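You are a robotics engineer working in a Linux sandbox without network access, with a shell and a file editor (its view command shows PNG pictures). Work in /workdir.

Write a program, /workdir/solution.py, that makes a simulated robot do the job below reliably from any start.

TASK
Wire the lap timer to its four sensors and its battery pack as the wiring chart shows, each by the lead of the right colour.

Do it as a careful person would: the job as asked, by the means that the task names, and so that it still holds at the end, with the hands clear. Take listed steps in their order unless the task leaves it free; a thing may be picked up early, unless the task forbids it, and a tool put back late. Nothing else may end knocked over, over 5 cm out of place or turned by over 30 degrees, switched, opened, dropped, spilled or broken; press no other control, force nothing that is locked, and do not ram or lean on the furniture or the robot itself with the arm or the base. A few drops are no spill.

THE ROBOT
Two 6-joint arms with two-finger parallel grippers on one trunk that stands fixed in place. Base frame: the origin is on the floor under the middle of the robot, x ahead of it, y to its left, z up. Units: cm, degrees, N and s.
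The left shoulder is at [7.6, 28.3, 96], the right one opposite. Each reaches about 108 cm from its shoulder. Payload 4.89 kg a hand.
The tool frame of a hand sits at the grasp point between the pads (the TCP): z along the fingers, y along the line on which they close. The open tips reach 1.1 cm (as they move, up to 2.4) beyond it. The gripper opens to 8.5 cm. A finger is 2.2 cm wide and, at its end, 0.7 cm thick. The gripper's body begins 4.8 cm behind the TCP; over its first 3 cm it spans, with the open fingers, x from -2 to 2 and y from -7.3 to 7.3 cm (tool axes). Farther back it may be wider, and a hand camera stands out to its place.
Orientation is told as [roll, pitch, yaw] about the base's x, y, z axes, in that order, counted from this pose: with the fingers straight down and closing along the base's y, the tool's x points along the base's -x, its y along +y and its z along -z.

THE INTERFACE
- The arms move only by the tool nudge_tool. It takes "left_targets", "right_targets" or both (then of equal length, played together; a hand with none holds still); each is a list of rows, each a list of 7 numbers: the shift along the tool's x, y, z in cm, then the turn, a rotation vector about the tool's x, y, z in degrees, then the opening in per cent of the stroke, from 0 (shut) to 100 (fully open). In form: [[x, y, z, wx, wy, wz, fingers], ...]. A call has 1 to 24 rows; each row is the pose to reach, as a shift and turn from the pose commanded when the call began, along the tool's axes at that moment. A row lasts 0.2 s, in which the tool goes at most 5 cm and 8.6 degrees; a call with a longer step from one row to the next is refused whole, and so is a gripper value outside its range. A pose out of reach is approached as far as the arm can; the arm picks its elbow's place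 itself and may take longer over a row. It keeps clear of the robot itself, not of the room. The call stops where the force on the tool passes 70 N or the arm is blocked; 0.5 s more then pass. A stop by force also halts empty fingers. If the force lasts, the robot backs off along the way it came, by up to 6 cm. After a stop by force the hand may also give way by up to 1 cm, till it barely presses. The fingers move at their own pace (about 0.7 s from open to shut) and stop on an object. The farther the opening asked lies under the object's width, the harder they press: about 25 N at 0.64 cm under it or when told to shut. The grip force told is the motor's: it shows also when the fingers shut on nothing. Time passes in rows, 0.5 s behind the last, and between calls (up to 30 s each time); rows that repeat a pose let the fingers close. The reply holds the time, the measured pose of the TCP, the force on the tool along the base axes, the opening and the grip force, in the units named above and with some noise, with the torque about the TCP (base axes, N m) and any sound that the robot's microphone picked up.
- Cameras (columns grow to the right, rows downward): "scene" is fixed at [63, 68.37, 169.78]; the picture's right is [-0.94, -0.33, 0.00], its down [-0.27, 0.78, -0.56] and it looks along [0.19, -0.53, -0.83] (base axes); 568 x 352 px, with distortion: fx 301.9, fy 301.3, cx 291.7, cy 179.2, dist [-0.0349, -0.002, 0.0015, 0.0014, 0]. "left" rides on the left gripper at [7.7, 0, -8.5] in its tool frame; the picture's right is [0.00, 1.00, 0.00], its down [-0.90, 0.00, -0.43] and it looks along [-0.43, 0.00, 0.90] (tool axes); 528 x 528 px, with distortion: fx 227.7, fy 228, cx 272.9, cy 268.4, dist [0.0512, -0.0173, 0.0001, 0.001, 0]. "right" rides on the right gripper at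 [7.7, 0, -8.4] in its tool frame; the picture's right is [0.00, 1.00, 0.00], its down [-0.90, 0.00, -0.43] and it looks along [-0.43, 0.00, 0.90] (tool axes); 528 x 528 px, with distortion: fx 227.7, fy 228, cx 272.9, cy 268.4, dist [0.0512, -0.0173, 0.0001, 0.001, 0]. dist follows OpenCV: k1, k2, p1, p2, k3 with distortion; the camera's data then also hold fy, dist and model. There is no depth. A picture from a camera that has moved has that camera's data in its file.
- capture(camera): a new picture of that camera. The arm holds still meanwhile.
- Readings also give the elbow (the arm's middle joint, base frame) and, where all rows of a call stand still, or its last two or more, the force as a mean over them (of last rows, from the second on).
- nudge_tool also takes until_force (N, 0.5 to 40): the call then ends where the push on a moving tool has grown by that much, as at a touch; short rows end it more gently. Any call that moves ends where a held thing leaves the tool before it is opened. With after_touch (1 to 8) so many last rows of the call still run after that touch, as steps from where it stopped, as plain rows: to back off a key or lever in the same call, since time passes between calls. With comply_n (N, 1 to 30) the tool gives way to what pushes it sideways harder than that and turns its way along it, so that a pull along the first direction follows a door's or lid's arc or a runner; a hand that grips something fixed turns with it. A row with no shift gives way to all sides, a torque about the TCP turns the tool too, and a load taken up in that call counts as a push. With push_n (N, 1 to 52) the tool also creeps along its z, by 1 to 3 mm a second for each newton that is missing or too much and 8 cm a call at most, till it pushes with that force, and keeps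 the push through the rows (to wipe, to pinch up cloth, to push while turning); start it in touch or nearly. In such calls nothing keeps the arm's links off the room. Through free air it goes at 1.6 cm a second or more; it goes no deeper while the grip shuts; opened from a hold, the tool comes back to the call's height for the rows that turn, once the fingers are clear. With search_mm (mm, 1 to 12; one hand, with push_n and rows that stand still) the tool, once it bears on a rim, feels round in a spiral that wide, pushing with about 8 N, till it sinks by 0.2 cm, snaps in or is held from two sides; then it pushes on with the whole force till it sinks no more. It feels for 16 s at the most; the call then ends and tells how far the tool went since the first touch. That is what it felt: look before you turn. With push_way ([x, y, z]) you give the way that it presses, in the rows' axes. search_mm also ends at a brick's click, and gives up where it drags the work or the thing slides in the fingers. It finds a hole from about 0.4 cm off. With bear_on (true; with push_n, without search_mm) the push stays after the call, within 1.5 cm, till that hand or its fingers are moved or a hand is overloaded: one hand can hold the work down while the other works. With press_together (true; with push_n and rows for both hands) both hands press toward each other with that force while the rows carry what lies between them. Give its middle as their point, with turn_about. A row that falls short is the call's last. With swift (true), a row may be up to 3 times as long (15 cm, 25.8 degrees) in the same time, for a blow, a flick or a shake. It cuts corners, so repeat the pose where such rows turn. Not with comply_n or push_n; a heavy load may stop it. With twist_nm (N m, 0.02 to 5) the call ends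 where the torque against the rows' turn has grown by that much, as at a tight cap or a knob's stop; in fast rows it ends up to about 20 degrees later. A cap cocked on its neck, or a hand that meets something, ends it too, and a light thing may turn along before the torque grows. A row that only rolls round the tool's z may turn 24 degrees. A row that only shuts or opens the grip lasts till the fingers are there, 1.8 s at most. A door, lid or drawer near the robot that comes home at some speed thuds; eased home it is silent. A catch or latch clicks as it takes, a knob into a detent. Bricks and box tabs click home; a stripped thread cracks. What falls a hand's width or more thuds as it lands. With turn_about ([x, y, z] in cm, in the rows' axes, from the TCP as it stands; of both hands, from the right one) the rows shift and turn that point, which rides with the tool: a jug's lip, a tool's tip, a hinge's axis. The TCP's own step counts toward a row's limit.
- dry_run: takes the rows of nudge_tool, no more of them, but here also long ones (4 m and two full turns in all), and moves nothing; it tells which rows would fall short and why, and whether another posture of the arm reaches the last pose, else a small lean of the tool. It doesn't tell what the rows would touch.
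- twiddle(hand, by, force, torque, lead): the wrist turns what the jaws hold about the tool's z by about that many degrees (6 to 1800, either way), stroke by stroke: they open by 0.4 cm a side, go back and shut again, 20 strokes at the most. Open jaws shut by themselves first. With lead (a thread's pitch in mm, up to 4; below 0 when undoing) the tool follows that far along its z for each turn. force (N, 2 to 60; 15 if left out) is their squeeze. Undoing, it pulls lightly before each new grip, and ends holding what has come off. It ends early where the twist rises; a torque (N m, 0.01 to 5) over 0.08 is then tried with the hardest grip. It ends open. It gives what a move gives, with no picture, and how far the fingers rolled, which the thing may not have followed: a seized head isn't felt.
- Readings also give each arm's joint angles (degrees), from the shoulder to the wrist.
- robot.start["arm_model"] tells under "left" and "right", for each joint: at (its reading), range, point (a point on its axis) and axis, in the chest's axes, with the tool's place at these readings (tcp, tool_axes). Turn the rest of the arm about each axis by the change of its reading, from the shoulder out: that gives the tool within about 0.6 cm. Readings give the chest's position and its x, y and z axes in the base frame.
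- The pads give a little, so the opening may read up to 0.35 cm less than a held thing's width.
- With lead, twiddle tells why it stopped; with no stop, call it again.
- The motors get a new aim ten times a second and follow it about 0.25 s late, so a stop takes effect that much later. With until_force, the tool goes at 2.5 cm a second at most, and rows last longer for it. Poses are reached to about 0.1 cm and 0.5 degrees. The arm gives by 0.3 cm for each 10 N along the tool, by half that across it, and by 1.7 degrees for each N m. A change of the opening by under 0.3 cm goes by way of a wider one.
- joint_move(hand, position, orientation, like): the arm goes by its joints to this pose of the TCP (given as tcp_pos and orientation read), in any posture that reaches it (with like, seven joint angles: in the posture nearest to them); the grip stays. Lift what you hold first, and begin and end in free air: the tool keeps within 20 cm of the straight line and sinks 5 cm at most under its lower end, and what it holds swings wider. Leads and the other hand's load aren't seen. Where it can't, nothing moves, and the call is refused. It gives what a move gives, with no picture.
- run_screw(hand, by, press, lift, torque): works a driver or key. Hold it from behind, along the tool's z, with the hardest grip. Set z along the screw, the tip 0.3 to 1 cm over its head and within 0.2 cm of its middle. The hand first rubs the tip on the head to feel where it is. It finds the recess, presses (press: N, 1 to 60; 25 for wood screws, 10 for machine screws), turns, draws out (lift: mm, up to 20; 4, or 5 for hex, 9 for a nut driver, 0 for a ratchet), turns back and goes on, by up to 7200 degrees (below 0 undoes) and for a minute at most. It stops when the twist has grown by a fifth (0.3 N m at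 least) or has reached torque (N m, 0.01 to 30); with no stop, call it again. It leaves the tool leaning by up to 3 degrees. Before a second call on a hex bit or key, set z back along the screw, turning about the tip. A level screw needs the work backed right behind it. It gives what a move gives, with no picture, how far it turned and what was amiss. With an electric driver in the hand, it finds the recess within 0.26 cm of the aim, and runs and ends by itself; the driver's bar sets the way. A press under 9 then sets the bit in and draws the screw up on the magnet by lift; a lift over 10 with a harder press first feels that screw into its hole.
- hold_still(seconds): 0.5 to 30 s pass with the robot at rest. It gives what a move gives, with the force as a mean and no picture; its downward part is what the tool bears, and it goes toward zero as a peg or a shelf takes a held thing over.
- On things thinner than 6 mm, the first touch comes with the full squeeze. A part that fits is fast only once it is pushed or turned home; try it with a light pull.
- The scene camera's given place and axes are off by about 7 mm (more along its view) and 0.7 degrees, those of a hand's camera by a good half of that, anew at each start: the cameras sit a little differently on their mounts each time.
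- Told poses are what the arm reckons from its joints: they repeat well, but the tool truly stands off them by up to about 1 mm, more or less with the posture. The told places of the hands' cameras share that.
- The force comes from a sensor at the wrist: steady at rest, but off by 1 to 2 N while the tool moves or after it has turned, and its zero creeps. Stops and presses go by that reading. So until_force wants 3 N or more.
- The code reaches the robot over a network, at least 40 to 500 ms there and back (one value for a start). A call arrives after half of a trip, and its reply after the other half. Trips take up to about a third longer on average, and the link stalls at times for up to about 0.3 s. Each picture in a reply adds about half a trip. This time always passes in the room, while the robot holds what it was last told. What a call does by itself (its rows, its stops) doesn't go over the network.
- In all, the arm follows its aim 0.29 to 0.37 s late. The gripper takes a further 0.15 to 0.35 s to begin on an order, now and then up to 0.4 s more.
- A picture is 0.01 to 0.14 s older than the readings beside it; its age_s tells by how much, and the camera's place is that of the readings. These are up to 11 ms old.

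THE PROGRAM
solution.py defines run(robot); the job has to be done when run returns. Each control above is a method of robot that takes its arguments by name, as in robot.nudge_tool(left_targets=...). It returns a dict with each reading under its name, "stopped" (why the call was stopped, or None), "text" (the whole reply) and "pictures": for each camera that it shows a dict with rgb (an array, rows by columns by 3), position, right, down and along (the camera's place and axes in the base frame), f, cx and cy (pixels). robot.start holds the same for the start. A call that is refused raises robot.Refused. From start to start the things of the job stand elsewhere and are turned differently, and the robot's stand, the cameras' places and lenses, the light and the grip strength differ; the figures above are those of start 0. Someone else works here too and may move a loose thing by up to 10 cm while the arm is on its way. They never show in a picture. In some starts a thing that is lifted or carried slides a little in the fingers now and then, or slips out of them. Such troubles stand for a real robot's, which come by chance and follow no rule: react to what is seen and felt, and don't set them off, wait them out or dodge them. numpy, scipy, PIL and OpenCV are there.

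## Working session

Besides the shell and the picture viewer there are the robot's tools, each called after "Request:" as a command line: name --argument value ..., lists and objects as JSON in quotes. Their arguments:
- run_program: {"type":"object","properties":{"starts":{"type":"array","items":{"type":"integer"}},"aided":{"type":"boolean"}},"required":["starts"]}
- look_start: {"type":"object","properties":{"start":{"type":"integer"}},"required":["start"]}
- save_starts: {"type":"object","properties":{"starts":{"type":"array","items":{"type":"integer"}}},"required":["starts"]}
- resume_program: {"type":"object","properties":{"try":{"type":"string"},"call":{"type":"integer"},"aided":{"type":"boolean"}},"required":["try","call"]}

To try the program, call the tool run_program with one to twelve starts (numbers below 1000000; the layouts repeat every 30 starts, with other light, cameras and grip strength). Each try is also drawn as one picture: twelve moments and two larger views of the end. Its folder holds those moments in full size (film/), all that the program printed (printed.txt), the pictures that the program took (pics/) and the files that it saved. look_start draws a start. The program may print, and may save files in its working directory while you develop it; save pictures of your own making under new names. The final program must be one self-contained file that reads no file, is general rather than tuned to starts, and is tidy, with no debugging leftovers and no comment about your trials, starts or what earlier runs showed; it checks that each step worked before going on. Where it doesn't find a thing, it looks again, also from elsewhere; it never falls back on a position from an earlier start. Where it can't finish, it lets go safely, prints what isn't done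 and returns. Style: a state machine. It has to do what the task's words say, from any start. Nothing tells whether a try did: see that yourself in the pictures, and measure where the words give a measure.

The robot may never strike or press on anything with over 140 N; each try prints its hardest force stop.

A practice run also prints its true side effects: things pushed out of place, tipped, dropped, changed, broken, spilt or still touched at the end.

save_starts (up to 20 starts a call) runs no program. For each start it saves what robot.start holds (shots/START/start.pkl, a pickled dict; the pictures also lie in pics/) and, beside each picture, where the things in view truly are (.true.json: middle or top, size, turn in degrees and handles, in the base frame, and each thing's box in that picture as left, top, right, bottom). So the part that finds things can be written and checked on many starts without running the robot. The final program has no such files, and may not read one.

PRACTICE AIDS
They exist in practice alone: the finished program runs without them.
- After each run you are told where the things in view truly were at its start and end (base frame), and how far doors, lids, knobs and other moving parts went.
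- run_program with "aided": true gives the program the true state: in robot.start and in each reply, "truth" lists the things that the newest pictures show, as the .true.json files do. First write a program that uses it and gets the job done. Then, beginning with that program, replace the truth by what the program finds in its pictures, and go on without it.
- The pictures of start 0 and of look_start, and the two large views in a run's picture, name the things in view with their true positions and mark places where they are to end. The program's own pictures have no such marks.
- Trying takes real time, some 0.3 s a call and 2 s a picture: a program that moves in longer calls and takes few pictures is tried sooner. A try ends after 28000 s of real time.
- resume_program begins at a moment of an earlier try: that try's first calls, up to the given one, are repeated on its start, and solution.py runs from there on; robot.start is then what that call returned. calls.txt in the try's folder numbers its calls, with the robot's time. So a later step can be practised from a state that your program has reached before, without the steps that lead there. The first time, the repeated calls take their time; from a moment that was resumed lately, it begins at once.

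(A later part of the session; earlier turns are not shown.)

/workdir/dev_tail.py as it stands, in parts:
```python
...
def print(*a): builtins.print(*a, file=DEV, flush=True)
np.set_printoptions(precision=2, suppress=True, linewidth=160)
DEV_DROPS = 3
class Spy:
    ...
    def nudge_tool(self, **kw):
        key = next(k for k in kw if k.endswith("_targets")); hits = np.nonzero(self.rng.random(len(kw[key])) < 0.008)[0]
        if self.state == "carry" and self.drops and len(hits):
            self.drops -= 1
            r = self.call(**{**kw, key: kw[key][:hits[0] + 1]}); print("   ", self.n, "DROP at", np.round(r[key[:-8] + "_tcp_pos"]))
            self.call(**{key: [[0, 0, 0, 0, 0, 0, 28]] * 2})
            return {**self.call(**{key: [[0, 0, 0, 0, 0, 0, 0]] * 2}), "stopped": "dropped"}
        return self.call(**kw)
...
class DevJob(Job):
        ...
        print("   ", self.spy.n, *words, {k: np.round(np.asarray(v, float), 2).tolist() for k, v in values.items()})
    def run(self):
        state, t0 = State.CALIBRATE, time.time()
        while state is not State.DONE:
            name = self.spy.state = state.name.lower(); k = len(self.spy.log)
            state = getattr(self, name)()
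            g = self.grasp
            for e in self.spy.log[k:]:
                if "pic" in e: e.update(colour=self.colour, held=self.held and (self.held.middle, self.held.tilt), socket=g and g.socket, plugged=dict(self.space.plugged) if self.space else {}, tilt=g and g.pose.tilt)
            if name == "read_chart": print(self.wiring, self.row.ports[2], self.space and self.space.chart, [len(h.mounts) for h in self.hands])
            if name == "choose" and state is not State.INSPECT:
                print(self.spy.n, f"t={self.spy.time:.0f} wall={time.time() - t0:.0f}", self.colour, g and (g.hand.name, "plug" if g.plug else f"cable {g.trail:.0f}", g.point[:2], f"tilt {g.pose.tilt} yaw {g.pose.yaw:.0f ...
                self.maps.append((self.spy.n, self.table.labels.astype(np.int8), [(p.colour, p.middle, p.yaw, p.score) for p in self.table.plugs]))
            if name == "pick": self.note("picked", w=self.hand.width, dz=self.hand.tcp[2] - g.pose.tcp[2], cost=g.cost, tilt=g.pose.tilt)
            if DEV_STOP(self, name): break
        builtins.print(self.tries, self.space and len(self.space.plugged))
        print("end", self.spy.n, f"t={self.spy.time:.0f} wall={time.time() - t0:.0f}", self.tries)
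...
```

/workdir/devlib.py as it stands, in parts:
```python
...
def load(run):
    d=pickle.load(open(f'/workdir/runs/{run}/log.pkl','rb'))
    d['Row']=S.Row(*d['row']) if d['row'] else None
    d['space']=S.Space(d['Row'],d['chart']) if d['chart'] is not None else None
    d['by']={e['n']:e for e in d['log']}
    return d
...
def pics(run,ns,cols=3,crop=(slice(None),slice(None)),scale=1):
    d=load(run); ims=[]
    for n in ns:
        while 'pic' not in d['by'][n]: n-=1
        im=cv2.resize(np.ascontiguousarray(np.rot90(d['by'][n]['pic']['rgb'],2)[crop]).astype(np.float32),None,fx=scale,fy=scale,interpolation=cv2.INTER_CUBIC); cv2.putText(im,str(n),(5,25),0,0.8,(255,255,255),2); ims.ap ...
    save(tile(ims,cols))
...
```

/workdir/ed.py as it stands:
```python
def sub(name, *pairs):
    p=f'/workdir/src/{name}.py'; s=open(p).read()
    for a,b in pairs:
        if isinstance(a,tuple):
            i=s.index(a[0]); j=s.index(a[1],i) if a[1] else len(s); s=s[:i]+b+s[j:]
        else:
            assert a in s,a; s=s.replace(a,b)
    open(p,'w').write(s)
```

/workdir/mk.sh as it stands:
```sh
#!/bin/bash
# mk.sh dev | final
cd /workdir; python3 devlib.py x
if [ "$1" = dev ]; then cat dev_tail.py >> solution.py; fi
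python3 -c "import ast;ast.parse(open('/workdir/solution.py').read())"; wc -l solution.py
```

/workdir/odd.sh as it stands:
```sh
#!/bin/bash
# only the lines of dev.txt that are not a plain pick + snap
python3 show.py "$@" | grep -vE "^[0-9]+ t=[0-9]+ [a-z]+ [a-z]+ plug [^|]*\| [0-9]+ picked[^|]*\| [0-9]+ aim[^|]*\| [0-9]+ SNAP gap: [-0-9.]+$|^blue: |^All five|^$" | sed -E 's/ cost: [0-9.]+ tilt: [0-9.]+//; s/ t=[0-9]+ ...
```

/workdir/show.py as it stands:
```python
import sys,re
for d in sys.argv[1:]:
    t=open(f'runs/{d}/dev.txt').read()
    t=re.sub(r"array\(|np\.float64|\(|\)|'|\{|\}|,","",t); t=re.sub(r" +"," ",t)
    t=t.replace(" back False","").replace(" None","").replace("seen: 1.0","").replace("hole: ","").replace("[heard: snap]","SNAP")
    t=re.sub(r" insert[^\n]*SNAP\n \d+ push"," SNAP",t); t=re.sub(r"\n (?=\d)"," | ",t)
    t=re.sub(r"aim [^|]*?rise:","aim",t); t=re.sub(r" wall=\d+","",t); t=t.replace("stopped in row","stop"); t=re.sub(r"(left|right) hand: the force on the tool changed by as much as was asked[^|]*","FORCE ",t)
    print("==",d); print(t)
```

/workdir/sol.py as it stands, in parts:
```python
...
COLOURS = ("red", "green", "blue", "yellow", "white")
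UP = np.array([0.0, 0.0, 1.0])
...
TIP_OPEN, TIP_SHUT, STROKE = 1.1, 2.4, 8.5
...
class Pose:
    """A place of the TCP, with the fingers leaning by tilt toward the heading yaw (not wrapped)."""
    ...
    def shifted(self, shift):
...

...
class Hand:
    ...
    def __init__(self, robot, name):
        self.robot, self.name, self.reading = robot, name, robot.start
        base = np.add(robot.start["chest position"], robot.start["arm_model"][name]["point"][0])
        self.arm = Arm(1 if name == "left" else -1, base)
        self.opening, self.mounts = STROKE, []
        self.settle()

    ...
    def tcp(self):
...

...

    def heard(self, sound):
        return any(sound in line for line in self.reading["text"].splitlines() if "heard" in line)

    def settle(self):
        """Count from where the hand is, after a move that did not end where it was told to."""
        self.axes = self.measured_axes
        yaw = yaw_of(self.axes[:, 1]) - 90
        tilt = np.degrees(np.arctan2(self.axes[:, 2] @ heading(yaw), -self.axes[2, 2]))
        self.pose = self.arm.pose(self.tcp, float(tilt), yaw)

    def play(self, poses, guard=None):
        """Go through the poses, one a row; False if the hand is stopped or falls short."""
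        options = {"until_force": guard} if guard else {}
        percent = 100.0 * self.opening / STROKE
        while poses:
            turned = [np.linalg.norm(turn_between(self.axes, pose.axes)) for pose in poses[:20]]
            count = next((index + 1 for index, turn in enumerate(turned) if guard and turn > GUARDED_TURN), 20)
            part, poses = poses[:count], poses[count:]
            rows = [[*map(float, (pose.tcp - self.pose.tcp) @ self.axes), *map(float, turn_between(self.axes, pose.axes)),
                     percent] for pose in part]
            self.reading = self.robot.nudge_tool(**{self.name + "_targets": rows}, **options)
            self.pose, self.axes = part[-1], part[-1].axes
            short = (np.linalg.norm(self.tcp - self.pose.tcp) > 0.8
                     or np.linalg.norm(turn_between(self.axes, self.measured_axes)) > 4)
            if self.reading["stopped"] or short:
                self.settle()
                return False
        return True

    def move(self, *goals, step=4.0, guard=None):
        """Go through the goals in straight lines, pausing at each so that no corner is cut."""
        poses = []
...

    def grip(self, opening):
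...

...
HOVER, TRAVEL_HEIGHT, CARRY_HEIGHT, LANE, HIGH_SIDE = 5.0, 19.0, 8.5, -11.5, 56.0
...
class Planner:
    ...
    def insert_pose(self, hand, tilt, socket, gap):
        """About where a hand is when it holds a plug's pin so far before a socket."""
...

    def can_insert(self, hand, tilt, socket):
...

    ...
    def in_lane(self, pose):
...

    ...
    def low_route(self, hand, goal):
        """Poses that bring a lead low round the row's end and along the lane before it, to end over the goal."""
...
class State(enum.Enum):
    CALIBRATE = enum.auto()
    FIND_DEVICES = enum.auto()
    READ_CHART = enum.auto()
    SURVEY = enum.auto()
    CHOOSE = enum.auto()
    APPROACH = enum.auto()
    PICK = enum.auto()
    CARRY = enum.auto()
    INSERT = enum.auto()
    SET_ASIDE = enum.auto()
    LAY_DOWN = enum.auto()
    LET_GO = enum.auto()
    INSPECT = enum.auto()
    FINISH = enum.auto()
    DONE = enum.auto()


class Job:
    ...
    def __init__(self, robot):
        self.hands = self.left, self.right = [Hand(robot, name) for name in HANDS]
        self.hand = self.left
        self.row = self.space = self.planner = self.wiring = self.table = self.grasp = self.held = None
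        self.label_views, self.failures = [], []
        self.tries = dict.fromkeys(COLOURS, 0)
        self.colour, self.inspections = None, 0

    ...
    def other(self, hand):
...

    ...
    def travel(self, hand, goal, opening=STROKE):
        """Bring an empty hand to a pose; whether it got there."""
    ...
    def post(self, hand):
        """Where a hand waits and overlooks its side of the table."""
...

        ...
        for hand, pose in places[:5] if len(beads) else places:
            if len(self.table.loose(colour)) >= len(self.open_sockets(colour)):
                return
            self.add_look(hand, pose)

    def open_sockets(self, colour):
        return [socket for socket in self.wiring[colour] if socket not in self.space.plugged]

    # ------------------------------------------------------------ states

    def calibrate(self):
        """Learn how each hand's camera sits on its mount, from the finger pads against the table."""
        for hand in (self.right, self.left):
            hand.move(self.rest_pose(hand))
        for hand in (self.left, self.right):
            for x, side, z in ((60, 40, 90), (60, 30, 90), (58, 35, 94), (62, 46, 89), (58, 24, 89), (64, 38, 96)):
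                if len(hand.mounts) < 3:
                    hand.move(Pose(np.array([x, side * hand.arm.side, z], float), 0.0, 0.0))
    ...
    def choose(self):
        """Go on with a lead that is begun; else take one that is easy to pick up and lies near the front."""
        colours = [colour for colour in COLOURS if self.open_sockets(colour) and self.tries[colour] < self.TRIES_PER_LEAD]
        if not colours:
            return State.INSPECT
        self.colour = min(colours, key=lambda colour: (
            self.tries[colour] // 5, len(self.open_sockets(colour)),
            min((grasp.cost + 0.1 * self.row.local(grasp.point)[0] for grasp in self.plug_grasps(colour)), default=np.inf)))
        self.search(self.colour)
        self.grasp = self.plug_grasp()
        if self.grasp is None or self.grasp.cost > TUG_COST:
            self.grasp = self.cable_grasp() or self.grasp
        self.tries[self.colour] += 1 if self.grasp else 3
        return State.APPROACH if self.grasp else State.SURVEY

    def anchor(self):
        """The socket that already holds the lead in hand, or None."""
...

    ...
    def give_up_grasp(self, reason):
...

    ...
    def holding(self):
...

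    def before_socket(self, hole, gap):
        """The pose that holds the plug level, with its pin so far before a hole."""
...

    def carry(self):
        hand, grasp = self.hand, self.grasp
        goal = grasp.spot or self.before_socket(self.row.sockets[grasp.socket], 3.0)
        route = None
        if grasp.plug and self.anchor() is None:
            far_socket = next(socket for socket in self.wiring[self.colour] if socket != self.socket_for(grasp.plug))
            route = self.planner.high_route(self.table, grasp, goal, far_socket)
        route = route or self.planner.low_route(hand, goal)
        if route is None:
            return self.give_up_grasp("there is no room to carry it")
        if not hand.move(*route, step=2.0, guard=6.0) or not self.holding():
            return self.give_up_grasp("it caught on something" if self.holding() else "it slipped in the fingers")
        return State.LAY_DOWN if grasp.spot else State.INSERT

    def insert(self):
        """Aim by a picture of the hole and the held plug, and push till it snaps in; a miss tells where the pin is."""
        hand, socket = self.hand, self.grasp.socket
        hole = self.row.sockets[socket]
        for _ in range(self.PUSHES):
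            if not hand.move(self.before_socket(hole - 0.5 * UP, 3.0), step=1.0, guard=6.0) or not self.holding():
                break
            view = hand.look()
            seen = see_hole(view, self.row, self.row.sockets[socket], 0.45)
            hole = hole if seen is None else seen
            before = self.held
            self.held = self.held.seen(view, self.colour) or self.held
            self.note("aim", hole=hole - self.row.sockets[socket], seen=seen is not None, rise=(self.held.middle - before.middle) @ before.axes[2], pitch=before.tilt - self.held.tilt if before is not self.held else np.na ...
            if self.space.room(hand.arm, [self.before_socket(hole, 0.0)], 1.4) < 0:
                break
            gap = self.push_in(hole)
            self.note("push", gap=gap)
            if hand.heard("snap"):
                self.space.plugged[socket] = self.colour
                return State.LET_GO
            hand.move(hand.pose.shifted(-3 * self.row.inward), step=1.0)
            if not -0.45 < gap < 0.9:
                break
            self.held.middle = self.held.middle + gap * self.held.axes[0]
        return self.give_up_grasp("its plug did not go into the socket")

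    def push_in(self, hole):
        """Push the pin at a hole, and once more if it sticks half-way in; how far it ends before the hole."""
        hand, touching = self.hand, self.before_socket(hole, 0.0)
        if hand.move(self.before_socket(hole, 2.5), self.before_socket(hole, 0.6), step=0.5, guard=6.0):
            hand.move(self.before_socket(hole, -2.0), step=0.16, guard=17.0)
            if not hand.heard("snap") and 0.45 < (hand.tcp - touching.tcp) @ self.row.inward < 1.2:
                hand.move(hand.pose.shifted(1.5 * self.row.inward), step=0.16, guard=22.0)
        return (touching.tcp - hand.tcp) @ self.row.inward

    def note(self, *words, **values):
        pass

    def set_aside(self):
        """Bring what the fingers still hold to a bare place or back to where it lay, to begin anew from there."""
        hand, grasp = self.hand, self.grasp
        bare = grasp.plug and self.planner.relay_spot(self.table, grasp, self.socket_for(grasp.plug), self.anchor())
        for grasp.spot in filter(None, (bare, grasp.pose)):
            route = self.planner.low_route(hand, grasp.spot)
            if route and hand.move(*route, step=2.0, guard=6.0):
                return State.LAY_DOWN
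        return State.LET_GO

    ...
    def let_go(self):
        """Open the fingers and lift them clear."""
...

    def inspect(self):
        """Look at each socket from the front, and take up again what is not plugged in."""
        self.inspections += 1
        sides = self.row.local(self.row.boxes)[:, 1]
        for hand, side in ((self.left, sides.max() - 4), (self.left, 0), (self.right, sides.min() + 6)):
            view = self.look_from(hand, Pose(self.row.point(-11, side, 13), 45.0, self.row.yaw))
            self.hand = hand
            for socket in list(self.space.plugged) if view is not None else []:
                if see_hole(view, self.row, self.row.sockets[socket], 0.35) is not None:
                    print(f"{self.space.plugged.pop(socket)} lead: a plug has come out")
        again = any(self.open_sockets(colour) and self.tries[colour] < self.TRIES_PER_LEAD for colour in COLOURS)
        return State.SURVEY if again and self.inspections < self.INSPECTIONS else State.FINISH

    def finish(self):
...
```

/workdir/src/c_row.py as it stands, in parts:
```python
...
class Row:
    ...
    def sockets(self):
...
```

```bash
cd /workdir && python3 - <<'E'
from ed import sub
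sub('g_arms',
('''        self.opening, self.mounts = STROKE, []
''','''        self.opening, self.mounts, self.sounds = STROKE, [], []
'''),
(('    def heard(self, sound):','    def settle(self):'),'''    def heard(self, sound):
        """Whether there has been such a sound since this was last asked."""
        count = len(self.sounds)
        self.sounds = [line for line in self.sounds if sound not in line]
        return len(self.sounds) < count

'''),
('''            self.reading = self.robot.nudge_tool(**{self.name + "_targets": rows}, **options)
''','''            try:
                self.reading = self.robot.nudge_tool(**{self.name + "_targets": rows}, **options)
            except self.robot.Refused:
                return False
            self.sounds += [line for line in self.reading["text"].splitlines() if "heard" in line]
'''))
sub('i_job',
('''    INSPECT = enum.auto()
''','''    INSPECT = enum.auto()
    PRESS_HOME = enum.auto()
'''),
('''        self.label_views, self.failures = [], []
''','''        self.label_views, self.failures, self.strained = [], [], set()
'''),
('''        if not hand.move(*route, step=2.0, guard=6.0) or not self.holding():
            return self.give_up_grasp(''','''        if not self.haul(route) or not self.holding():
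            return self.give_up_grasp('''),
('''    def carry(self):
''','''    def haul(self, route):
        """Carry a lead along a route; if it snags, it may have drawn at the plugs that are in their sockets."""
        arrived = self.hand.move(*route, step=2.0, guard=6.0)
        if not arrived and self.holding():
            self.strained |= set(self.space.plugged)
        return arrived

    def carry(self):
'''),
('''            if route and hand.move(*route, step=2.0, guard=6.0):''','''            if route and self.haul(route):'''),
(('''            gap = self.push_in(hole)''','''                self.space.plugged[socket]'''),
'''            snapped = self.push_in(hole)
            gap = self.gap_to(hole)
            self.note("push", gap=gap)
            if snapped:
'''),
(('''    def push_in(self, hole):''','''    def note(self'''),
'''    def gap_to(self, hole):
        return (self.before_socket(hole, 0.0).tcp - self.hand.tcp) @ self.row.inward

    def push_in(self, hole):
        """Push the pin at a hole, and on if it sticks half-way in or has not met the end; whether it snapped in."""
        hand = self.hand
        if not hand.move(self.before_socket(hole, 2.5), self.before_socket(hole, 0.6), step=0.5, guard=6.0):
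            return False
        hand.sounds = [line for line in hand.sounds if "snap" not in line]
        unchecked = hand.move(self.before_socket(hole, -2.0), step=0.16, guard=17.0)
        snapped = hand.heard("snap")
        if unchecked if snapped else -1.2 < self.gap_to(hole) < -0.45:
            hand.move(hand.pose.shifted(1.5 * self.row.inward), step=0.16, guard=15.0 if snapped else 22.0)
        return snapped or hand.heard("snap")

'''),
('''        again = any(self.open_sockets(colour) and self.tries[colour] < self.TRIES_PER_LEAD for colour in COLOURS)
        return State.SURVEY if again and self.inspections < self.INSPECTIONS else State.FINISH
''','''        if self.inspections >= self.INSPECTIONS:
            return State.FINISH
        if self.open_leads():
            return State.SURVEY
        return State.PRESS_HOME if self.strained else State.FINISH

    def press_home(self):
        """Take hold of each plug that a lead may have drawn at, and push it to the end of its socket."""
        for socket in sorted(self.strained & set(self.space.plugged)):
            colour = self.space.plugged.pop(socket)
            if not self.press(socket):
                print(f"{colour} lead: a plug could not be pressed home again")
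            self.space.plugged[socket] = colour
        self.strained = set()
        return State.INSPECT

    def press(self, socket):
        hands = sorted(self.hands, key=lambda hand: abs(hand.arm.base[1] - self.row.sockets[socket, 1]))
        self.hand = hand = next((hand for hand in hands if self.planner.can_insert(hand, 20, socket)), hands[0])
        pose = self.planner.insert_pose(hand, 20, socket, -0.5)
        self.travel(self.other(hand), self.post(self.other(hand)))
        if not self.travel(hand, pose.shifted(HOVER * UP), 2.4):
            return False
        pressed = False
        if hand.move(pose, step=0.5, guard=5.0):
            hand.grip(0.0)
            pressed = hand.width > 1.1 and not hand.move(pose.shifted(2.0 * self.row.inward), step=0.16, guard=17.0)
        self.let_go()
        return pressed
'''),
('''        colours = [colour for colour in COLOURS if self.open_sockets(colour) and self.tries[colour] < self.TRIES_PER_LEAD]
        if not colours:
''','''        colours = self.open_leads()
        if not colours:
'''),
('''    # ------------------------------------------------------------ states
''','''    def open_leads(self):
        return [colour for colour in COLOURS if self.open_sockets(colour) and self.tries[colour] < self.TRIES_PER_LEAD]

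    # ------------------------------------------------------------ states
'''))
E
grep -n "sounds\|heard" src/*.py; cat src/c_row.py | sed -n 1,126p
```

```text
src/g_arms.py:14:        self.opening, self.mounts, self.sounds = STROKE, [], []
src/g_arms.py:29:    def heard(self, sound):
src/g_arms.py:31:        count = len(self.sounds)
src/g_arms.py:32:        self.sounds = [line for line in self.sounds if sound not in line]
src/g_arms.py:33:        return len(self.sounds) < count
src/g_arms.py:56:            self.sounds += [line for line in self.reading["text"].splitlines() if "heard" in line]
src/i_job.py:358:        hand.sounds = [line for line in hand.sounds if "snap" not in line]
src/i_job.py:360:        snapped = hand.heard("snap")
src/i_job.py:363:        return snapped or hand.heard("snap")
# ---------------------------------------------------------------- the row of devices

PORTS, BOXES = 5, 5
PORT_PITCH, SOCKET_HEIGHT, HOLE_RADIUS = 3.4, 3.55, 0.28


@dataclass
class Row:
    """The sockets of the timer (port 1 first) and of the boxes, all in one upright plane."""
    ports: np.ndarray
    boxes: np.ndarray
    yaw: float

    @property
    def inward(self):
        return heading(self.yaw)

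    @property
    def leftward(self):
        return heading(self.yaw + 90)

    @property
    def table(self):
        return float(self.ports[:, 2].mean() - SOCKET_HEIGHT)

    @property
    def sockets(self):
        return np.vstack([self.ports, self.boxes])

    def local(self, points):
        """Depth behind the fronts, distance left of the middle port and height over the table."""
        offset = np.asarray(points) - self.ports[PORTS // 2]
        return np.stack([offset @ self.inward, offset @ self.leftward, offset[..., 2] + SOCKET_HEIGHT], -1)

    def point(self, depth, side, height):
        return self.ports[PORTS // 2] + depth * self.inward + side * self.leftward + (height - SOCKET_HEIGHT) * UP


def dark_spots(view, radius):
    """Pixels and contrasts of small spots that are darker than all of a ring round them."""
    level = np.log(cv2.GaussianBlur(view.grey, (0, 0), 0.8) + 10)
    size = level.shape[::-1]
    ring = np.min([cv2.warpAffine(level, np.float32([[1, 0, radius * np.cos(a)], [0, 1, radius * np.sin(a)]]), size)
                   for a in np.arange(12) * np.pi / 6], axis=0)
    contrast = ring - level
    rows, columns = np.nonzero((contrast == ndimage.maximum_filter(contrast, 5)) & (contrast > 0.12))
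    order = np.argsort(-contrast[rows, columns])[:90]
    spots = []
    for v, u in zip(rows[order], columns[order]):
        weight = np.maximum(contrast[v - 2:v + 3, u - 2:u + 3], 0)
        spots.append(np.array([u, v]) - 2 + np.array(ndimage.center_of_mass(weight))[::-1])
    return np.array(spots).reshape(-1, 2), contrast[rows[order], columns[order]]


def find_row(view):
    """The ten sockets in a picture of the whole row, or None."""
    spots, contrast = dark_spots(view, 3.8)
    if len(spots) < PORTS + BOXES:
        return None
    rays = view.rays(spots)
    below = rays[:, 2] < -0.2
    flat, contrast = rays[below] / -rays[below, 2:], contrast[below]
    best, best_score = None, 0.0
    for first, last in itertools.permutations(range(len(flat)), 2):
        span = flat[first] - flat[last]
        drop = (PORTS - 1) * PORT_PITCH / np.linalg.norm(span)
        if abs(wrap(yaw_of(span) - 90)) > 25 or not 10 < drop < 36:
            continue
        points = view.position + flat * drop
        row = Row(np.linspace(points[first], points[last], PORTS), np.zeros((0, 3)), yaw_of(span) - 90)
        gaps = np.linalg.norm(points[None] - row.ports[:, None], axis=2)
        if gaps.min(axis=1).max() > 0.3:
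            continue
        depth, side, _ = row.local(points).T
        boxes = []
        for index in np.argsort(-contrast):
            in_line = abs(depth[index]) < 0.7 and 11 < abs(side[index]) < 45
            if in_line and all(abs(side[index] - side[other]) > 4.5 for other in boxes):
                boxes.append(index)
        score = contrast[gaps.argmin(axis=1)].sum() + contrast[boxes[:BOXES]].sum()
        if len(boxes) >= BOXES and score > best_score:
            row.boxes = points[sorted(boxes[:BOXES], key=lambda index: -side[index])]
            best, best_score = row, score
    return best


def see_hole(view, row, guess, reach=0.7):
    """Where a picture shows the hole near guess in the plane of the fronts, or None."""
    step = 0.03
    half = int((reach + 0.65) / step)
    points = grid(guess + half * step * (row.leftward + UP), -step * row.leftward, -step * UP, 2 * half + 1, 2 * half + 1)
    pixels = view.project(points)
    if not view.inside(pixels).all():
        return None
    patch = sample(view.grey, pixels, cv2.INTER_CUBIC)
    arm = int(0.52 / step)
    distance = np.hypot(*np.mgrid[-arm:arm + 1, -arm:arm + 1]) * step
    pattern = (1 / (1 + np.exp((HOLE_RADIUS - distance) / 0.04))).astype(np.float32)
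    match = cv2.matchTemplate(patch, pattern, cv2.TM_CCOEFF_NORMED, mask=(distance < 0.52).astype(np.float32))
    _, score, _, (u, v) = cv2.minMaxLoc(np.nan_to_num(match, posinf=0.0, neginf=0.0))
    window = patch[v:v + 2 * arm + 1, u:u + 2 * arm + 1]
    deep = window[distance < 0.15].mean() < 0.85 * window[(distance > 0.4) & (distance < 0.52)].mean()
    return points[v + arm, u + arm] if score > 0.8 and deep else None


def refine_row(row, views):
    """The row fitted to the holes in near pictures; None unless each hole shows in one of them."""
    for reach in (0.9, 0.5):
        sights = [(index, view, see_hole(view, row, socket, reach))
                  for view in views for index, socket in enumerate(row.sockets)]
        sights = [(index, view, view.project(hole)) for index, view, hole in sights if hole is not None]
        if len({index for index, _, _ in sights}) < PORTS + BOXES:
            return None

        def model(values):
            middle, yaw, sides = values[:3], values[3], values[4:]
            ports = PORT_PITCH * (PORTS // 2 - np.arange(PORTS))
            return Row(middle + np.outer(ports, heading(yaw + 90)), middle + np.outer(sides, heading(yaw + 90)), yaw)

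        def misfit(values):
            sockets = model(values).sockets
            return np.concatenate([view.project(sockets[index]) - pixel for index, view, pixel in sights])

        start = np.r_[row.ports[PORTS // 2], row.yaw, row.local(row.boxes)[:, 1]]
        row = model(optimize.least_squares(misfit, start, loss="soft_l1").x)
    return row
```

```bash
cd /workdir && python3 - <<'E'
from ed import sub
sub('g_arms',
('''        self.opening, self.mounts, self.sounds = STROKE, [], []
''','''        self.opening, self.mounts, self.snagged = STROKE, [], False
'''),
(('    def heard(self, sound):','    def settle(self):'),'''    def heard(self, sound):
        return any(sound in line for line in self.reading["text"].splitlines() if "heard" in line)

'''),
('''            self.sounds += [line for line in self.reading["text"].splitlines() if "heard" in line]
''','''            self.snagged |= self.heard("pop")
'''))
sub('i_job',
('''        self.label_views, self.failures, self.strained = [], [], set()
''','''        self.label_views, self.failures = [], []
'''),
('''        if not arrived and self.holding():
            self.strained |= set(self.space.plugged)
''','''        self.hand.snagged |= not arrived and self.holding()
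'''),
('''        hand.sounds = [line for line in hand.sounds if "snap" not in line]
        unchecked = hand.move(self.before_socket(hole, -2.0), step=0.16, guard=17.0)
        snapped = hand.heard("snap")
        if unchecked if snapped else -1.2 < self.gap_to(hole) < -0.45:
            hand.move(hand.pose.shifted(1.5 * self.row.inward), step=0.16, guard=15.0 if snapped else 22.0)
''','''        met_end = not hand.move(self.before_socket(hole, -2.0), step=0.16, guard=17.0)
        snapped = hand.heard("snap")
        if snapped and not met_end:
            hand.move(hand.pose.shifted(1.5 * self.row.inward), step=0.16, guard=12.0)
        elif not snapped and -1.2 < self.gap_to(hole) < -0.45:
            hand.move(hand.pose.shifted(1.5 * self.row.inward), step=0.16, guard=22.0)
'''),
("State.PRESS_HOME if self.strained else","State.PRESS_HOME if any(hand.snagged for hand in self.hands) else"),
('''        """Take hold of each plug that a lead may have drawn at, and push it to the end of its socket."""
        for socket in sorted(self.strained & set(self.space.plugged)):
''','''        """After a snag: take hold of each plug, and push it to the end of its socket."""
        self.left.snagged = self.right.snagged = False
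        for socket in sorted(self.space.plugged, key=lambda socket: self.row.sockets[socket, 1]):
'''),
('''        self.strained = set()
''',''))
s=open('dev_tail.py').read()
s=s.replace("DEV_DROPS = 3","DEV_DROPS, DEV_EDGE, DEV_PULL = 0, (0, 3, 6), (3, 6)")
s=s.replace('''    def run(self):
        state, t0''','''    carries = snaps = 0
    def carry(self):
        self.carries += 1; h = self.hand
        if self.carries - 1 not in DEV_EDGE or not self.grasp.plug: return super().carry()
        route = self.planner.low_route(h, self.planner.in_lane(h.pose))
        if route is None: return super().carry()
        side = route[-1].tcp[1] if self.anchor() is None else np.clip(route[-1].tcp[1], self.anchor()[1] - 22, self.anchor()[1] + 22)
        h.move(*route, Pose(np.array([self.spy.rng.uniform(53, 60), side, 80]), 10, route[-1].yaw), step=2.0, guard=6.0)
        print("   ", self.spy.n, "EDGE DROP at", np.round(h.tcp)); h.grip(2.4); h.grip(0)
        return self.give_up_grasp("slipped")
    def push_in(self, hole):
        ok = super().push_in(hole); self.snaps += ok
        if ok and self.snaps in DEV_PULL:
            self.hand.move(self.hand.pose.shifted(-(0.65 if self.snaps == DEV_PULL[0] else 2.0) * self.row.inward), step=0.2); self.hand.snagged = True
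            print("   ", self.spy.n, "PULLED")
        return ok
    def run(self):
        state, t0''')
open('dev_tail.py','w').write(s)
E
./mk.sh dev
```

```text
1642 solution.py
```

Request:
run_program --starts '[25,26,28,29]' --aided true

```text
start 25: the program ran to its end; ended at 1381 s after 582 calls; force stops 0; side effects: wj blue lead a on the floor; wj blue lead b on the floor; wj red lead a on the floor; wj red lead b on the floor; picture: runs/020_start25/film.png
truly, at the start (base frame, cm): blue lead middle [89.3, -40.3, 74.3]; blue plug middle [103.1, -42.1, 74.7], turned -109.0 degrees; blue plug middle [101.2, -47.6, 74.7], turned -109.0 degrees; red lead middle [79.2, 37.5, 74.3]; red plug middle [92.8, 40.8, 74.7], turned -88.0 degrees; red plug middle [93.0, 35.0, 74.7], turned -88.0 degrees; white lead middle [96.9, 54.1, 74.3]; white plug middle [110.9, 53.8, 74.7], turned -103.0 degrees; white plug middle [109.6, 48.1, 74.7], turned -103.0 degrees; green lead middle [96.6, 33.3, 74.5]; green plug middle [106.4, 42.8, 74.7], turned -56.0 degrees; green plug middle [109.7, 38.0, 74.7], turned -56.0 degrees; yellow lead middle [79.5, -36.1, 74.4]; yellow plug middle [93.5, -33.8, 74.7], turned -92.0 degrees; yellow plug middle [92.9, -39.7, 74.7], turned -95.0 degrees
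truly, at the end (base frame, cm): blue lead middle [56.1, -52.6, 0.3]; blue plug middle [44.1, -41.5, 0.7], turned 29.0 degrees; blue plug middle [58.2, -39.3, 0.7], turned 45.0 degrees; red lead middle [42.3, 29.0, 0.3]; red plug middle [52.2, 38.2, 0.6], turned -107.0 degrees; red plug middle [52.1, 34.2, 0.7], turned -14.0 degrees; white lead middle [68.3, 10.6, 75.5]; white plug middle [80.6, 4.0, 77.6], turned -90.0 degrees; white plug middle [80.6, 16.5, 77.6], turned -90.0 degrees; green lead middle [70.7, -11.3, 76.6]; green plug middle [80.6, 0.6, 77.6], turned -91.0 degrees; green plug middle [80.6, -22.5, 77.6], turned 89.0 degrees; yellow lead middle [68.7, -9.4, 75.4]; yellow plug middle [80.6, -16.0, 77.6], turned -90.0 degrees; yellow plug middle [80.6, -2.8, 77.6], turned -90.0 degrees
{'red': 14, 'green': 2, 'blue': 16, 'yellow': 2, 'white': 4} 6

start 26: the program ran to its end; ended at 1535 s after 623 calls; force stops 0; side effects: wj red lead a on the floor; wj red lead b on the floor; wj white lead a on the floor; wj white lead b on the floor; picture: runs/020_start26/film.png
truly, at the start (base frame, cm): blue lead middle [92.0, -49.3, 74.3]; blue plug middle [102.4, -39.9, 74.7], turned -60.0 degrees; blue plug middle [105.3, -45.0, 74.7], turned -60.0 degrees; red lead middle [82.9, 31.5, 74.3]; red plug middle [96.6, 28.6, 74.7], turned -113.0 degrees; red plug middle [94.2, 23.3, 74.7], turned -113.0 degrees; white lead middle [94.6, 50.2, 74.3]; white plug middle [108.6, 50.4, 74.7], turned -101.0 degrees; white plug middle [107.5, 44.7, 74.7], turned -101.0 degrees; green lead middle [89.5, 35.6, 74.4]; green plug middle [100.5, 44.3, 74.7], turned -64.0 degrees; green plug middle [103.1, 39.2, 74.7], turned -64.0 degrees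; yellow lead middle [81.1, -27.5, 74.3]; yellow plug middle [95.3, -25.1, 74.7], turned -118.0 degrees; yellow plug middle [92.6, -30.2, 74.7], turned -118.0 degrees
truly, at the end (base frame, cm): blue lead middle [68.4, 16.7, 75.4]; blue plug middle [80.6, 10.8, 77.6], turned -90.0 degrees; blue plug middle [80.6, 23.0, 77.5], turned -89.0 degrees; red lead middle [47.6, 37.9, 1.1]; red plug middle [56.8, 35.0, 0.9], turned 46.0 degrees; red plug middle [60.4, 34.8, 0.8], turned 39.0 degrees; white lead middle [46.8, 42.9, 0.6]; white plug middle [57.3, 51.9, 0.7], turned -83.0 degrees; white plug middle [59.2, 45.6, 0.7], turned -19.0 degrees; green lead middle [70.4, -10.6, 75.4]; green plug middle [80.6, -22.5, 77.6], turned -90.0 degrees; green plug middle [80.6, 0.6, 77.6], turned -90.0 degrees; yellow lead middle [77.0, -9.0, 76.0]; yellow plug middle [80.6, -2.8, 77.6], turned 90.0 degrees; yellow plug middle [80.6, -16.0, 77.6], turned -89.0 degrees
{'red': 14, 'green': 2, 'blue': 2, 'yellow': 5, 'white': 14} 6

start 28: the program ran to its end; ended at 1286 s after 608 calls; force stops 0; side effects: wj blue lead a on the floor; wj blue lead b on the floor; wj red lead a on the floor; wj red lead b on the floor; wj green lead a on the floor; wj green lead b on the floor; picture: runs/020_start28/film.png
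truly, at the start (base frame, cm): blue lead middle [96.7, -42.0, 74.3]; blue plug middle [109.7, -36.2, 74.7], turned -84.0 degrees; blue plug middle [110.3, -41.9, 74.7], turned -84.0 degrees; red lead middle [74.3, 28.7, 74.3]; red plug middle [88.3, 28.6, 74.7], turned -102.0 degrees; red plug middle [87.1, 23.0, 74.7], turned -102.0 degrees; white lead middle [78.4, 38.1, 74.3]; white plug middle [91.8, 42.1, 74.7], turned -85.0 degrees; white plug middle [92.3, 36.3, 74.7], turned -85.0 degrees; green lead middle [88.5, 46.9, 74.4]; green plug middle [102.0, 43.2, 74.7], turned -124.0 degrees; green plug middle [98.8, 38.4, 74.7], turned -124.0 degrees; yellow lead middle [77.6, -35.7, 74.3]; yellow plug middle [91.2, -32.6, 74.7], turned -89.0 degrees; yellow plug middle [91.3, -38.4, 74.7], turned -89.0 degrees
truly, at the end (base frame, cm): blue lead middle [66.2, -36.5, 0.3]; blue plug middle [58.9, -44.7, 0.7], turned 73.0 degrees; blue plug middle [52.1, -41.9, 0.7], turned 125.0 degrees; red lead middle [49.3, 22.5, 0.3]; red plug middle [51.2, 6.0, 0.7], turned 171.0 degrees; red plug middle [41.0, 13.1, 0.7], turned 172.0 degrees; white lead middle [68.4, 5.5, 75.3]; white plug middle [80.6, -1.0, 77.6], turned -89.0 degrees; white plug middle [80.6, 11.4, 77.6], turned -88.0 degrees; green lead middle [62.0, 40.7, 0.8]; green plug middle [45.9, 42.9, 0.8], turned 76.0 degrees; green plug middle [53.8, 40.7, 0.7], turned 130.0 degrees; yellow lead middle [72.3, -8.4, 75.4]; yellow plug middle [80.6, -7.8, 77.6], turned -89.0 degrees; yellow plug middle [80.6, -21.0, 77.5], turned -90.0 degrees
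{'red': 16, 'green': 16, 'blue': 16, 'yellow': 2, 'white': 2} 4

start 29: the program ran to its end; ended at 2313 s after 829 calls; force stops 0; side effects: wj green lead a on the floor; wj green lead b on the floor; picture: runs/020_start29/film.png
truly, at the start (base frame, cm): blue lead middle [86.4, -46.1, 74.3]; blue plug middle [100.0, -42.9, 74.7], turned -89.0 degrees; red lead middle [87.1, 28.7, 74.3]; red plug middle [100.9, 26.1, 74.7], turned -113.0 degrees; red plug middle [98.6, 20.7, 74.7], turned -113.0 degrees; white lead middle [90.5, 47.2, 74.3]; white plug middle [104.3, 49.8, 74.7], turned -92.0 degrees; white plug middle [104.1, 44.0, 74.7], turned -92.0 degrees; green lead middle [76.2, 26.8, 74.3]; green plug middle [88.4, 33.8, 74.7], turned -70.0 degrees; green plug middle [90.1, 28.2, 74.7], turned -71.0 degrees; yellow lead middle [82.4, -33.2, 74.3]; yellow plug middle [93.5, -24.5, 74.7], turned -95.0 degrees; yellow plug middle [93.0, -30.3, 74.7], turned -95.0 degrees
truly, at the end (base frame, cm): blue lead middle [68.4, 11.8, 75.4]; blue plug middle [80.6, 5.8, 77.6], turned -90.0 degrees; blue plug middle [80.6, 18.0, 77.6], turned -89.0 degrees; red lead middle [64.7, -5.0, 70.4]; red plug middle [80.6, 2.4, 77.6], turned -91.0 degrees; red plug middle [60.0, -9.3, 50.4], turned 142.0 degrees; white lead middle [68.3, 5.4, 75.6]; white plug middle [80.6, -1.0, 77.6], turned -90.0 degrees; white plug middle [80.6, 11.5, 77.5], turned -90.0 degrees; green lead middle [39.8, 34.2, 0.3]; green plug middle [45.4, 24.0, 0.7], turned 169.0 degrees; green plug middle [52.3, 29.4, 0.7], turned -91.0 degrees; yellow lead middle [75.7, -19.6, 75.6]; yellow plug middle [80.6, -21.0, 77.6], turned -90.0 degrees; yellow plug middle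 [80.6, -7.8, 77.6], turned -90.0 degrees
{'red': 14, 'green': 14, 'blue': 2, 'yellow': 7, 'white': 2} 7
```

```bash
cd /workdir; ./odd.sh 020_start{25,26,28,29} | sed -E 's/ picked w: ([0-9.]+) dz:/ w\1 dz/; s/\[heard: /[/g; s/\| [0-9]+ aim[^|]*//' | grep -vE "slipped$|^[0-9]+ [a-z]+$" | cut -c1-170
```

```text
== 020_start25
34 red left plug [92.69 40.81] tilt 20 yaw 3 cost 0.0 1 | 41 w1.4 dz 0.2 | 43 EDGE DROP at [53. 41. 80.]
97 blue right plug [101.08 -47.66] tilt 20 yaw -20 cost 0.1 0 | 104 w1.4 dz 0.22 | 106 EDGE DROP at [ 56. -47. 80.] | 108 carry [thud thud]
116 green left plug [104.29 42.82] tilt 20 yaw 15 cost 0.0 3 | 123 w1.33 dz 0.19 | 131 insert stop 15 FORCE | 132 PULLED | 132 push gap: -0.72
172 red left plug [84.92 35.96] tilt 20 yaw -3 cost 0.0 1 | 179 w1.29 dz 0.19 | 181 EDGE DROP at [56. 36. 80.] | 182 carry [thud thud]
212 white left plug [71.68 44.46] tilt 20 yaw 55 cost 0.0 2 | 219 w1.33 dz 0.19 | 226 insert stop 16 FORCE | 227 insert [pop] | 227 PULLED | 227 push gap: 0.95
white lead: a plug has come out
489 white left cable 5 [74.97 5.93] tilt 0 yaw -38 cost 7.0 [69.37 32.47] -38 | 496 w0.23 dz 0.23
509 white left plug [73.76 32.82] tilt 20 yaw 3 cost 0.0 2 | 516 w1.29 dz 0.22 | 522 SNAP gap: -1.03 | 540 press_home stop 6 FORCE | 546 press_home stop 6 FORCE | 552 pre
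== 020_start26
34 red left plug [96.68 28.59] tilt 20 yaw -23 cost 0.0 1 | 41 w1.4 dz 0.12 | 43 EDGE DROP at [56. 29. 80.]
108 red left plug [80.34 29.96] tilt 20 yaw -12 cost 0.0 1 | 115 w1.27 dz 0.11 | 117 EDGE DROP at [59. 30. 80.] | 118 carry [thud thud thud]
126 blue right plug [102.57 -39.92] tilt 20 yaw 30 cost 0.0 0 | 133 w1.4 dz 0.17 | 142 insert stop 16 FORCE | 143 PULLED | 143 push gap: -0.78
173 white left plug [107.72 44.75] tilt 30 yaw -13 cost 0.5 6 | 180 w1.4 dz 0.1 | 183 EDGE DROP at [58. 45. 80.]
202 white left plug [79.68 50.96] tilt 20 yaw 1 cost 0.2 6 | 209 w1.32 dz 0.14 | 211 carry stop 5 FORCE | 218 let_go [thud] | 219 let_go [thud]
224 yellow right plug [ 92.63 -30.35] tilt 0 yaw 155 back True cost 5.0 [ 77.4 -36.27] -135 | 232 w1.4 dz 0.16
281 yellow right plug [ 73.14 -45.07] tilt 20 yaw -62 cost 0.0 4 | 288 w1.27 dz 0.13 | 296 insert stop 14 FORCE | 297 insert [pop] | 297 PULLED | 297 push gap: 1.0
yellow lead: a plug has come out
524 yellow right plug [77.29 -3.26] tilt 20 yaw 15 cost 1.7 4 | 531 w1.27 dz 0.17 | 537 push gap: -1.67
yellow lead: its plug did not go into the socket
551 yellow left plug [73.85 3.83] tilt 20 yaw -3 cost 1.5 4 | 558 w1.32 dz 0.42 | 563 SNAP gap: -1.19 | 581 press_home stop 5 FORCE | 587 press_home stop 5 FORCE | 593 pr
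== 020_start28
34 red left plug [88.35 28.7 ] tilt 20 yaw -13 cost 0.0 1 | 41 w1.4 dz -0.06 | 43 EDGE DROP at [55. 29. 80.] | 44 carry [thud] | 45 carry [thud]
95 green left plug [96.7 38.08] tilt 20 yaw -32 cost 0.0 3 | 102 w1.32 dz -0.06 | 104 EDGE DROP at [58. 39. 80.] | 106 carry [thud thud]
113 yellow right plug [ 91.49 -38.3 ] tilt 20 yaw 2 cost 1.7 8 | 120 w1.4 dz 0.08 | 128 insert stop 16 FORCE | 129 PULLED | 129 push gap: -0.8
158 blue right plug [109.87 -36.1 ] tilt 35 yaw 7 cost 3.8 0 | 165 w1.4 dz 0.08 | 168 EDGE DROP at [ 58. -36. 80.] | 170 carry [thud thud]
562 blue | 578 press_home stop 8 FORCE | 584 press_home stop 6 FORCE | 590 press_home stop 6 FORCE | 597 press_home stop 5 FORCE 
== 020_start29
34 green left plug [90.03 28.31] tilt 20 yaw 18 cost 0.8 3 | 41 w1.41 dz 0.07 | 43 EDGE DROP at [58. 28. 80.]
52 red left plug [99.86 26.43] tilt 20 yaw -20 cost 0.0 1 | 59 w1.29 dz 0.03 | 61 carry [thud] | 67 SNAP gap: -1.05
74 red left plug [69.42 31.24] tilt 20 yaw 51 cost 2.6 7 | 81 w1.37 dz 0.15 | 89 push gap: -1.1
red lead: its plug did not go into the socket
103 red left plug [72.42 36.06] tilt 20 yaw 47 cost 0.0 7 | 110 w1.33 dz 0.02 | 112 EDGE DROP at [54. 24. 80.]
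134 red left cable 2 [63.75 1.34] tilt 0 yaw -7 cost 7.0 [69.5 4.97] -7 | 142 w0.3 dz 0.07
167 red left cable 6 [67.47 4.15] tilt 0 yaw 0 cost 7.0 [72.5 -2.53] 0 | 177 w0.3 dz 0.07
199 green left plug [82.5 28.88] tilt 20 yaw -8 cost 0.3 3 | 206 w1.37 dz 0.05 | 208 EDGE DROP at [53. 29. 80.] | 209 carry [thud thud thud]
239 blue right plug [ 69.6 -27.01] tilt 20 yaw -72 cost 0.0 5 | 246 w1.33 dz -0.03 | 254 insert stop 16 FORCE | 255 PULLED | 255 push gap: -0.66
332 yellow right cable 17 [ 80.76 -33.41] tilt 15 yaw 36 cost 7.0 [ 75.87 -54.77] 36 | 339 w0.11 dz 0.2
352 yellow right plug [ 79.2 -40.46] tilt 20 yaw 48 cost 6.0 8
yellow lead: the fingers shut to 1.81 cm | 359 w1.81 dz 0.04
366 yellow right plug [ 79.14 -40.31] tilt 20 yaw 45 cost 5.1 8
yellow lead: the fingers shut to 1.78 cm | 373 w1.78 dz 0.04
380 yellow right cable 9 [ 74.36 -47.23] tilt 0 yaw 68 cost 7.0 [ 68.01 -19.03] 68 | 387 w0.33 dz 0.02
400 yellow right plug [ 70.35 -14.69] tilt 20 yaw 52 cost 0.0 8 | 407 w1.41 dz 0.03 | 416 insert stop 16 FORCE | 417 insert [pop] | 417 PULLED | 417 push gap: 0.95
477 red left cable 1 [62.3 0.37] tilt 0 yaw 4 cost 7.0 [68. -4.03] 4 | 485 w0.33 dz 0.07
508 red right cable 2 [63.3 -3.49] tilt 0 yaw 15 cost 7.0 [68.01 -8.53] 15 | 515 w0.3 dz 0.04
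592 red right cable 1 [62.35 -6.98] tilt 0 yaw 30 cost 7.0 [ 68.01 -10.03] 30 | 599 w0.33 dz 0.05
624 red right cable 1 [62.3 -7.99] tilt 0 yaw 41 cost 7.0 [ 68.01 -11.53] 41 | 631 w0.33 dz 0.07
656 red right cable 1 [62.2 -7.28] tilt 0 yaw 51 cost 7.0 [ 68.01 -10.03] 51 | 663 w0.33 dz 0.06
688 red right cable 1 [61.9 -7.08] tilt 0 yaw 53 cost 7.0 [ 68.01 -10.03] 53 | 695 w0.33 dz 0.08
yellow lead: a plug has come out
745 yellow right plug [ 67.96 -48.51] tilt 20 yaw -125 cost 0.0 8 | 753 w1.41 dz -0.02 | 763 SNAP gap: -1.0 | 781 press_home stop 6 FORCE | 787 press_home stop 5 FORCE | 
```

```bash
cd /workdir && python3 - <<'E'
from devlib import *
d=load('020_start29'); last=None
for e in d['log']:
    if not 110<e['n']<720: continue
    for t in e.get('truth') or []:
        if t['name']=='red plug' and t['centre'][0]<80 and (last is None or np.linalg.norm(np.array(t['centre'])-last)>1): last=np.array(t['centre']); print(e['n'],e['state'],e['colour'],t['centre'])
pics('020_start29',[118,148,152,185,189,524],3,scale=0.8)
E
python3 t_calls.py 020_start29 86 91 | cut -c1-160; python3 t_calls.py 020_start26 534 539 | cut -c1-160
```

```text
118 survey red [59.8, -4.7, 45.3]
120 survey red [60.9, -1.3, 44.7]
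121 survey red [61.3, 0.8, 44.6]
123 choose red [59.5, -1.1, 44.7]
128 choose red [60.3, 0.5, 44.6]
151 survey red [61.5, 4.7, 46.8]
186 survey red [61.2, -1.8, 46.9]
188 survey red [61.5, -0.3, 46.8]
494 survey red [60.7, -4.4, 49.2]
524 survey red [60.5, -8.2, 49.8]
610 survey red [60.0, -9.3, 50.3]
672 survey red [60.1, -8.5, 49.6]
704 survey red [60.0, -9.3, 50.4]
86 pic insert [([80.6, 2.4, 77.6], -90.0, 90), ([76.0, -14.6, 77.3], 89.0, 95)]
87 insert l [ 78.51 -14.5   79.82] [  0. -12.   0.] [ 0.1 -0.3  0.2] 1.37 
88 insert l [ 79.77 -14.49  79.77] [  0. -12.   0.] [-2.8  1.1 -0.6] 1.37 stopped in row 14 
89 insert l [ 80.02 -14.49  79.77] [  0. -12.   0.] [-0.5  0.6 -1.4] 1.29 stopped in row 8 (
90 insert l [ 77.01 -14.43  79.79] [ -0. -13.   0.] [ 1.   0.8 -0.6] 1.29 
534 pic insert [([75.3, -2.7, 77.4], 82.0, 70), ([80.6, -16.0, 77.6], -89.0, 90)]
535 insert r [75.03 -2.78 79.65] [ -0. -48.   0.] [ 0.5  0.3 -0.4] 1.27 
536 insert r [76.97 -2.81 79.64] [ -0. -48.   0.] [-1.7  0.1 -0.6] 1.27 
537 insert r [79.22 -2.79 79.66] [ -0. -47.   0.] [-8.8 -2.3  1. ] 1.27 
538 insert r [76.52 -2.76 79.7 ] [ -0. -48.   0.] [1.2 0.1 0.4] 1.27 
```

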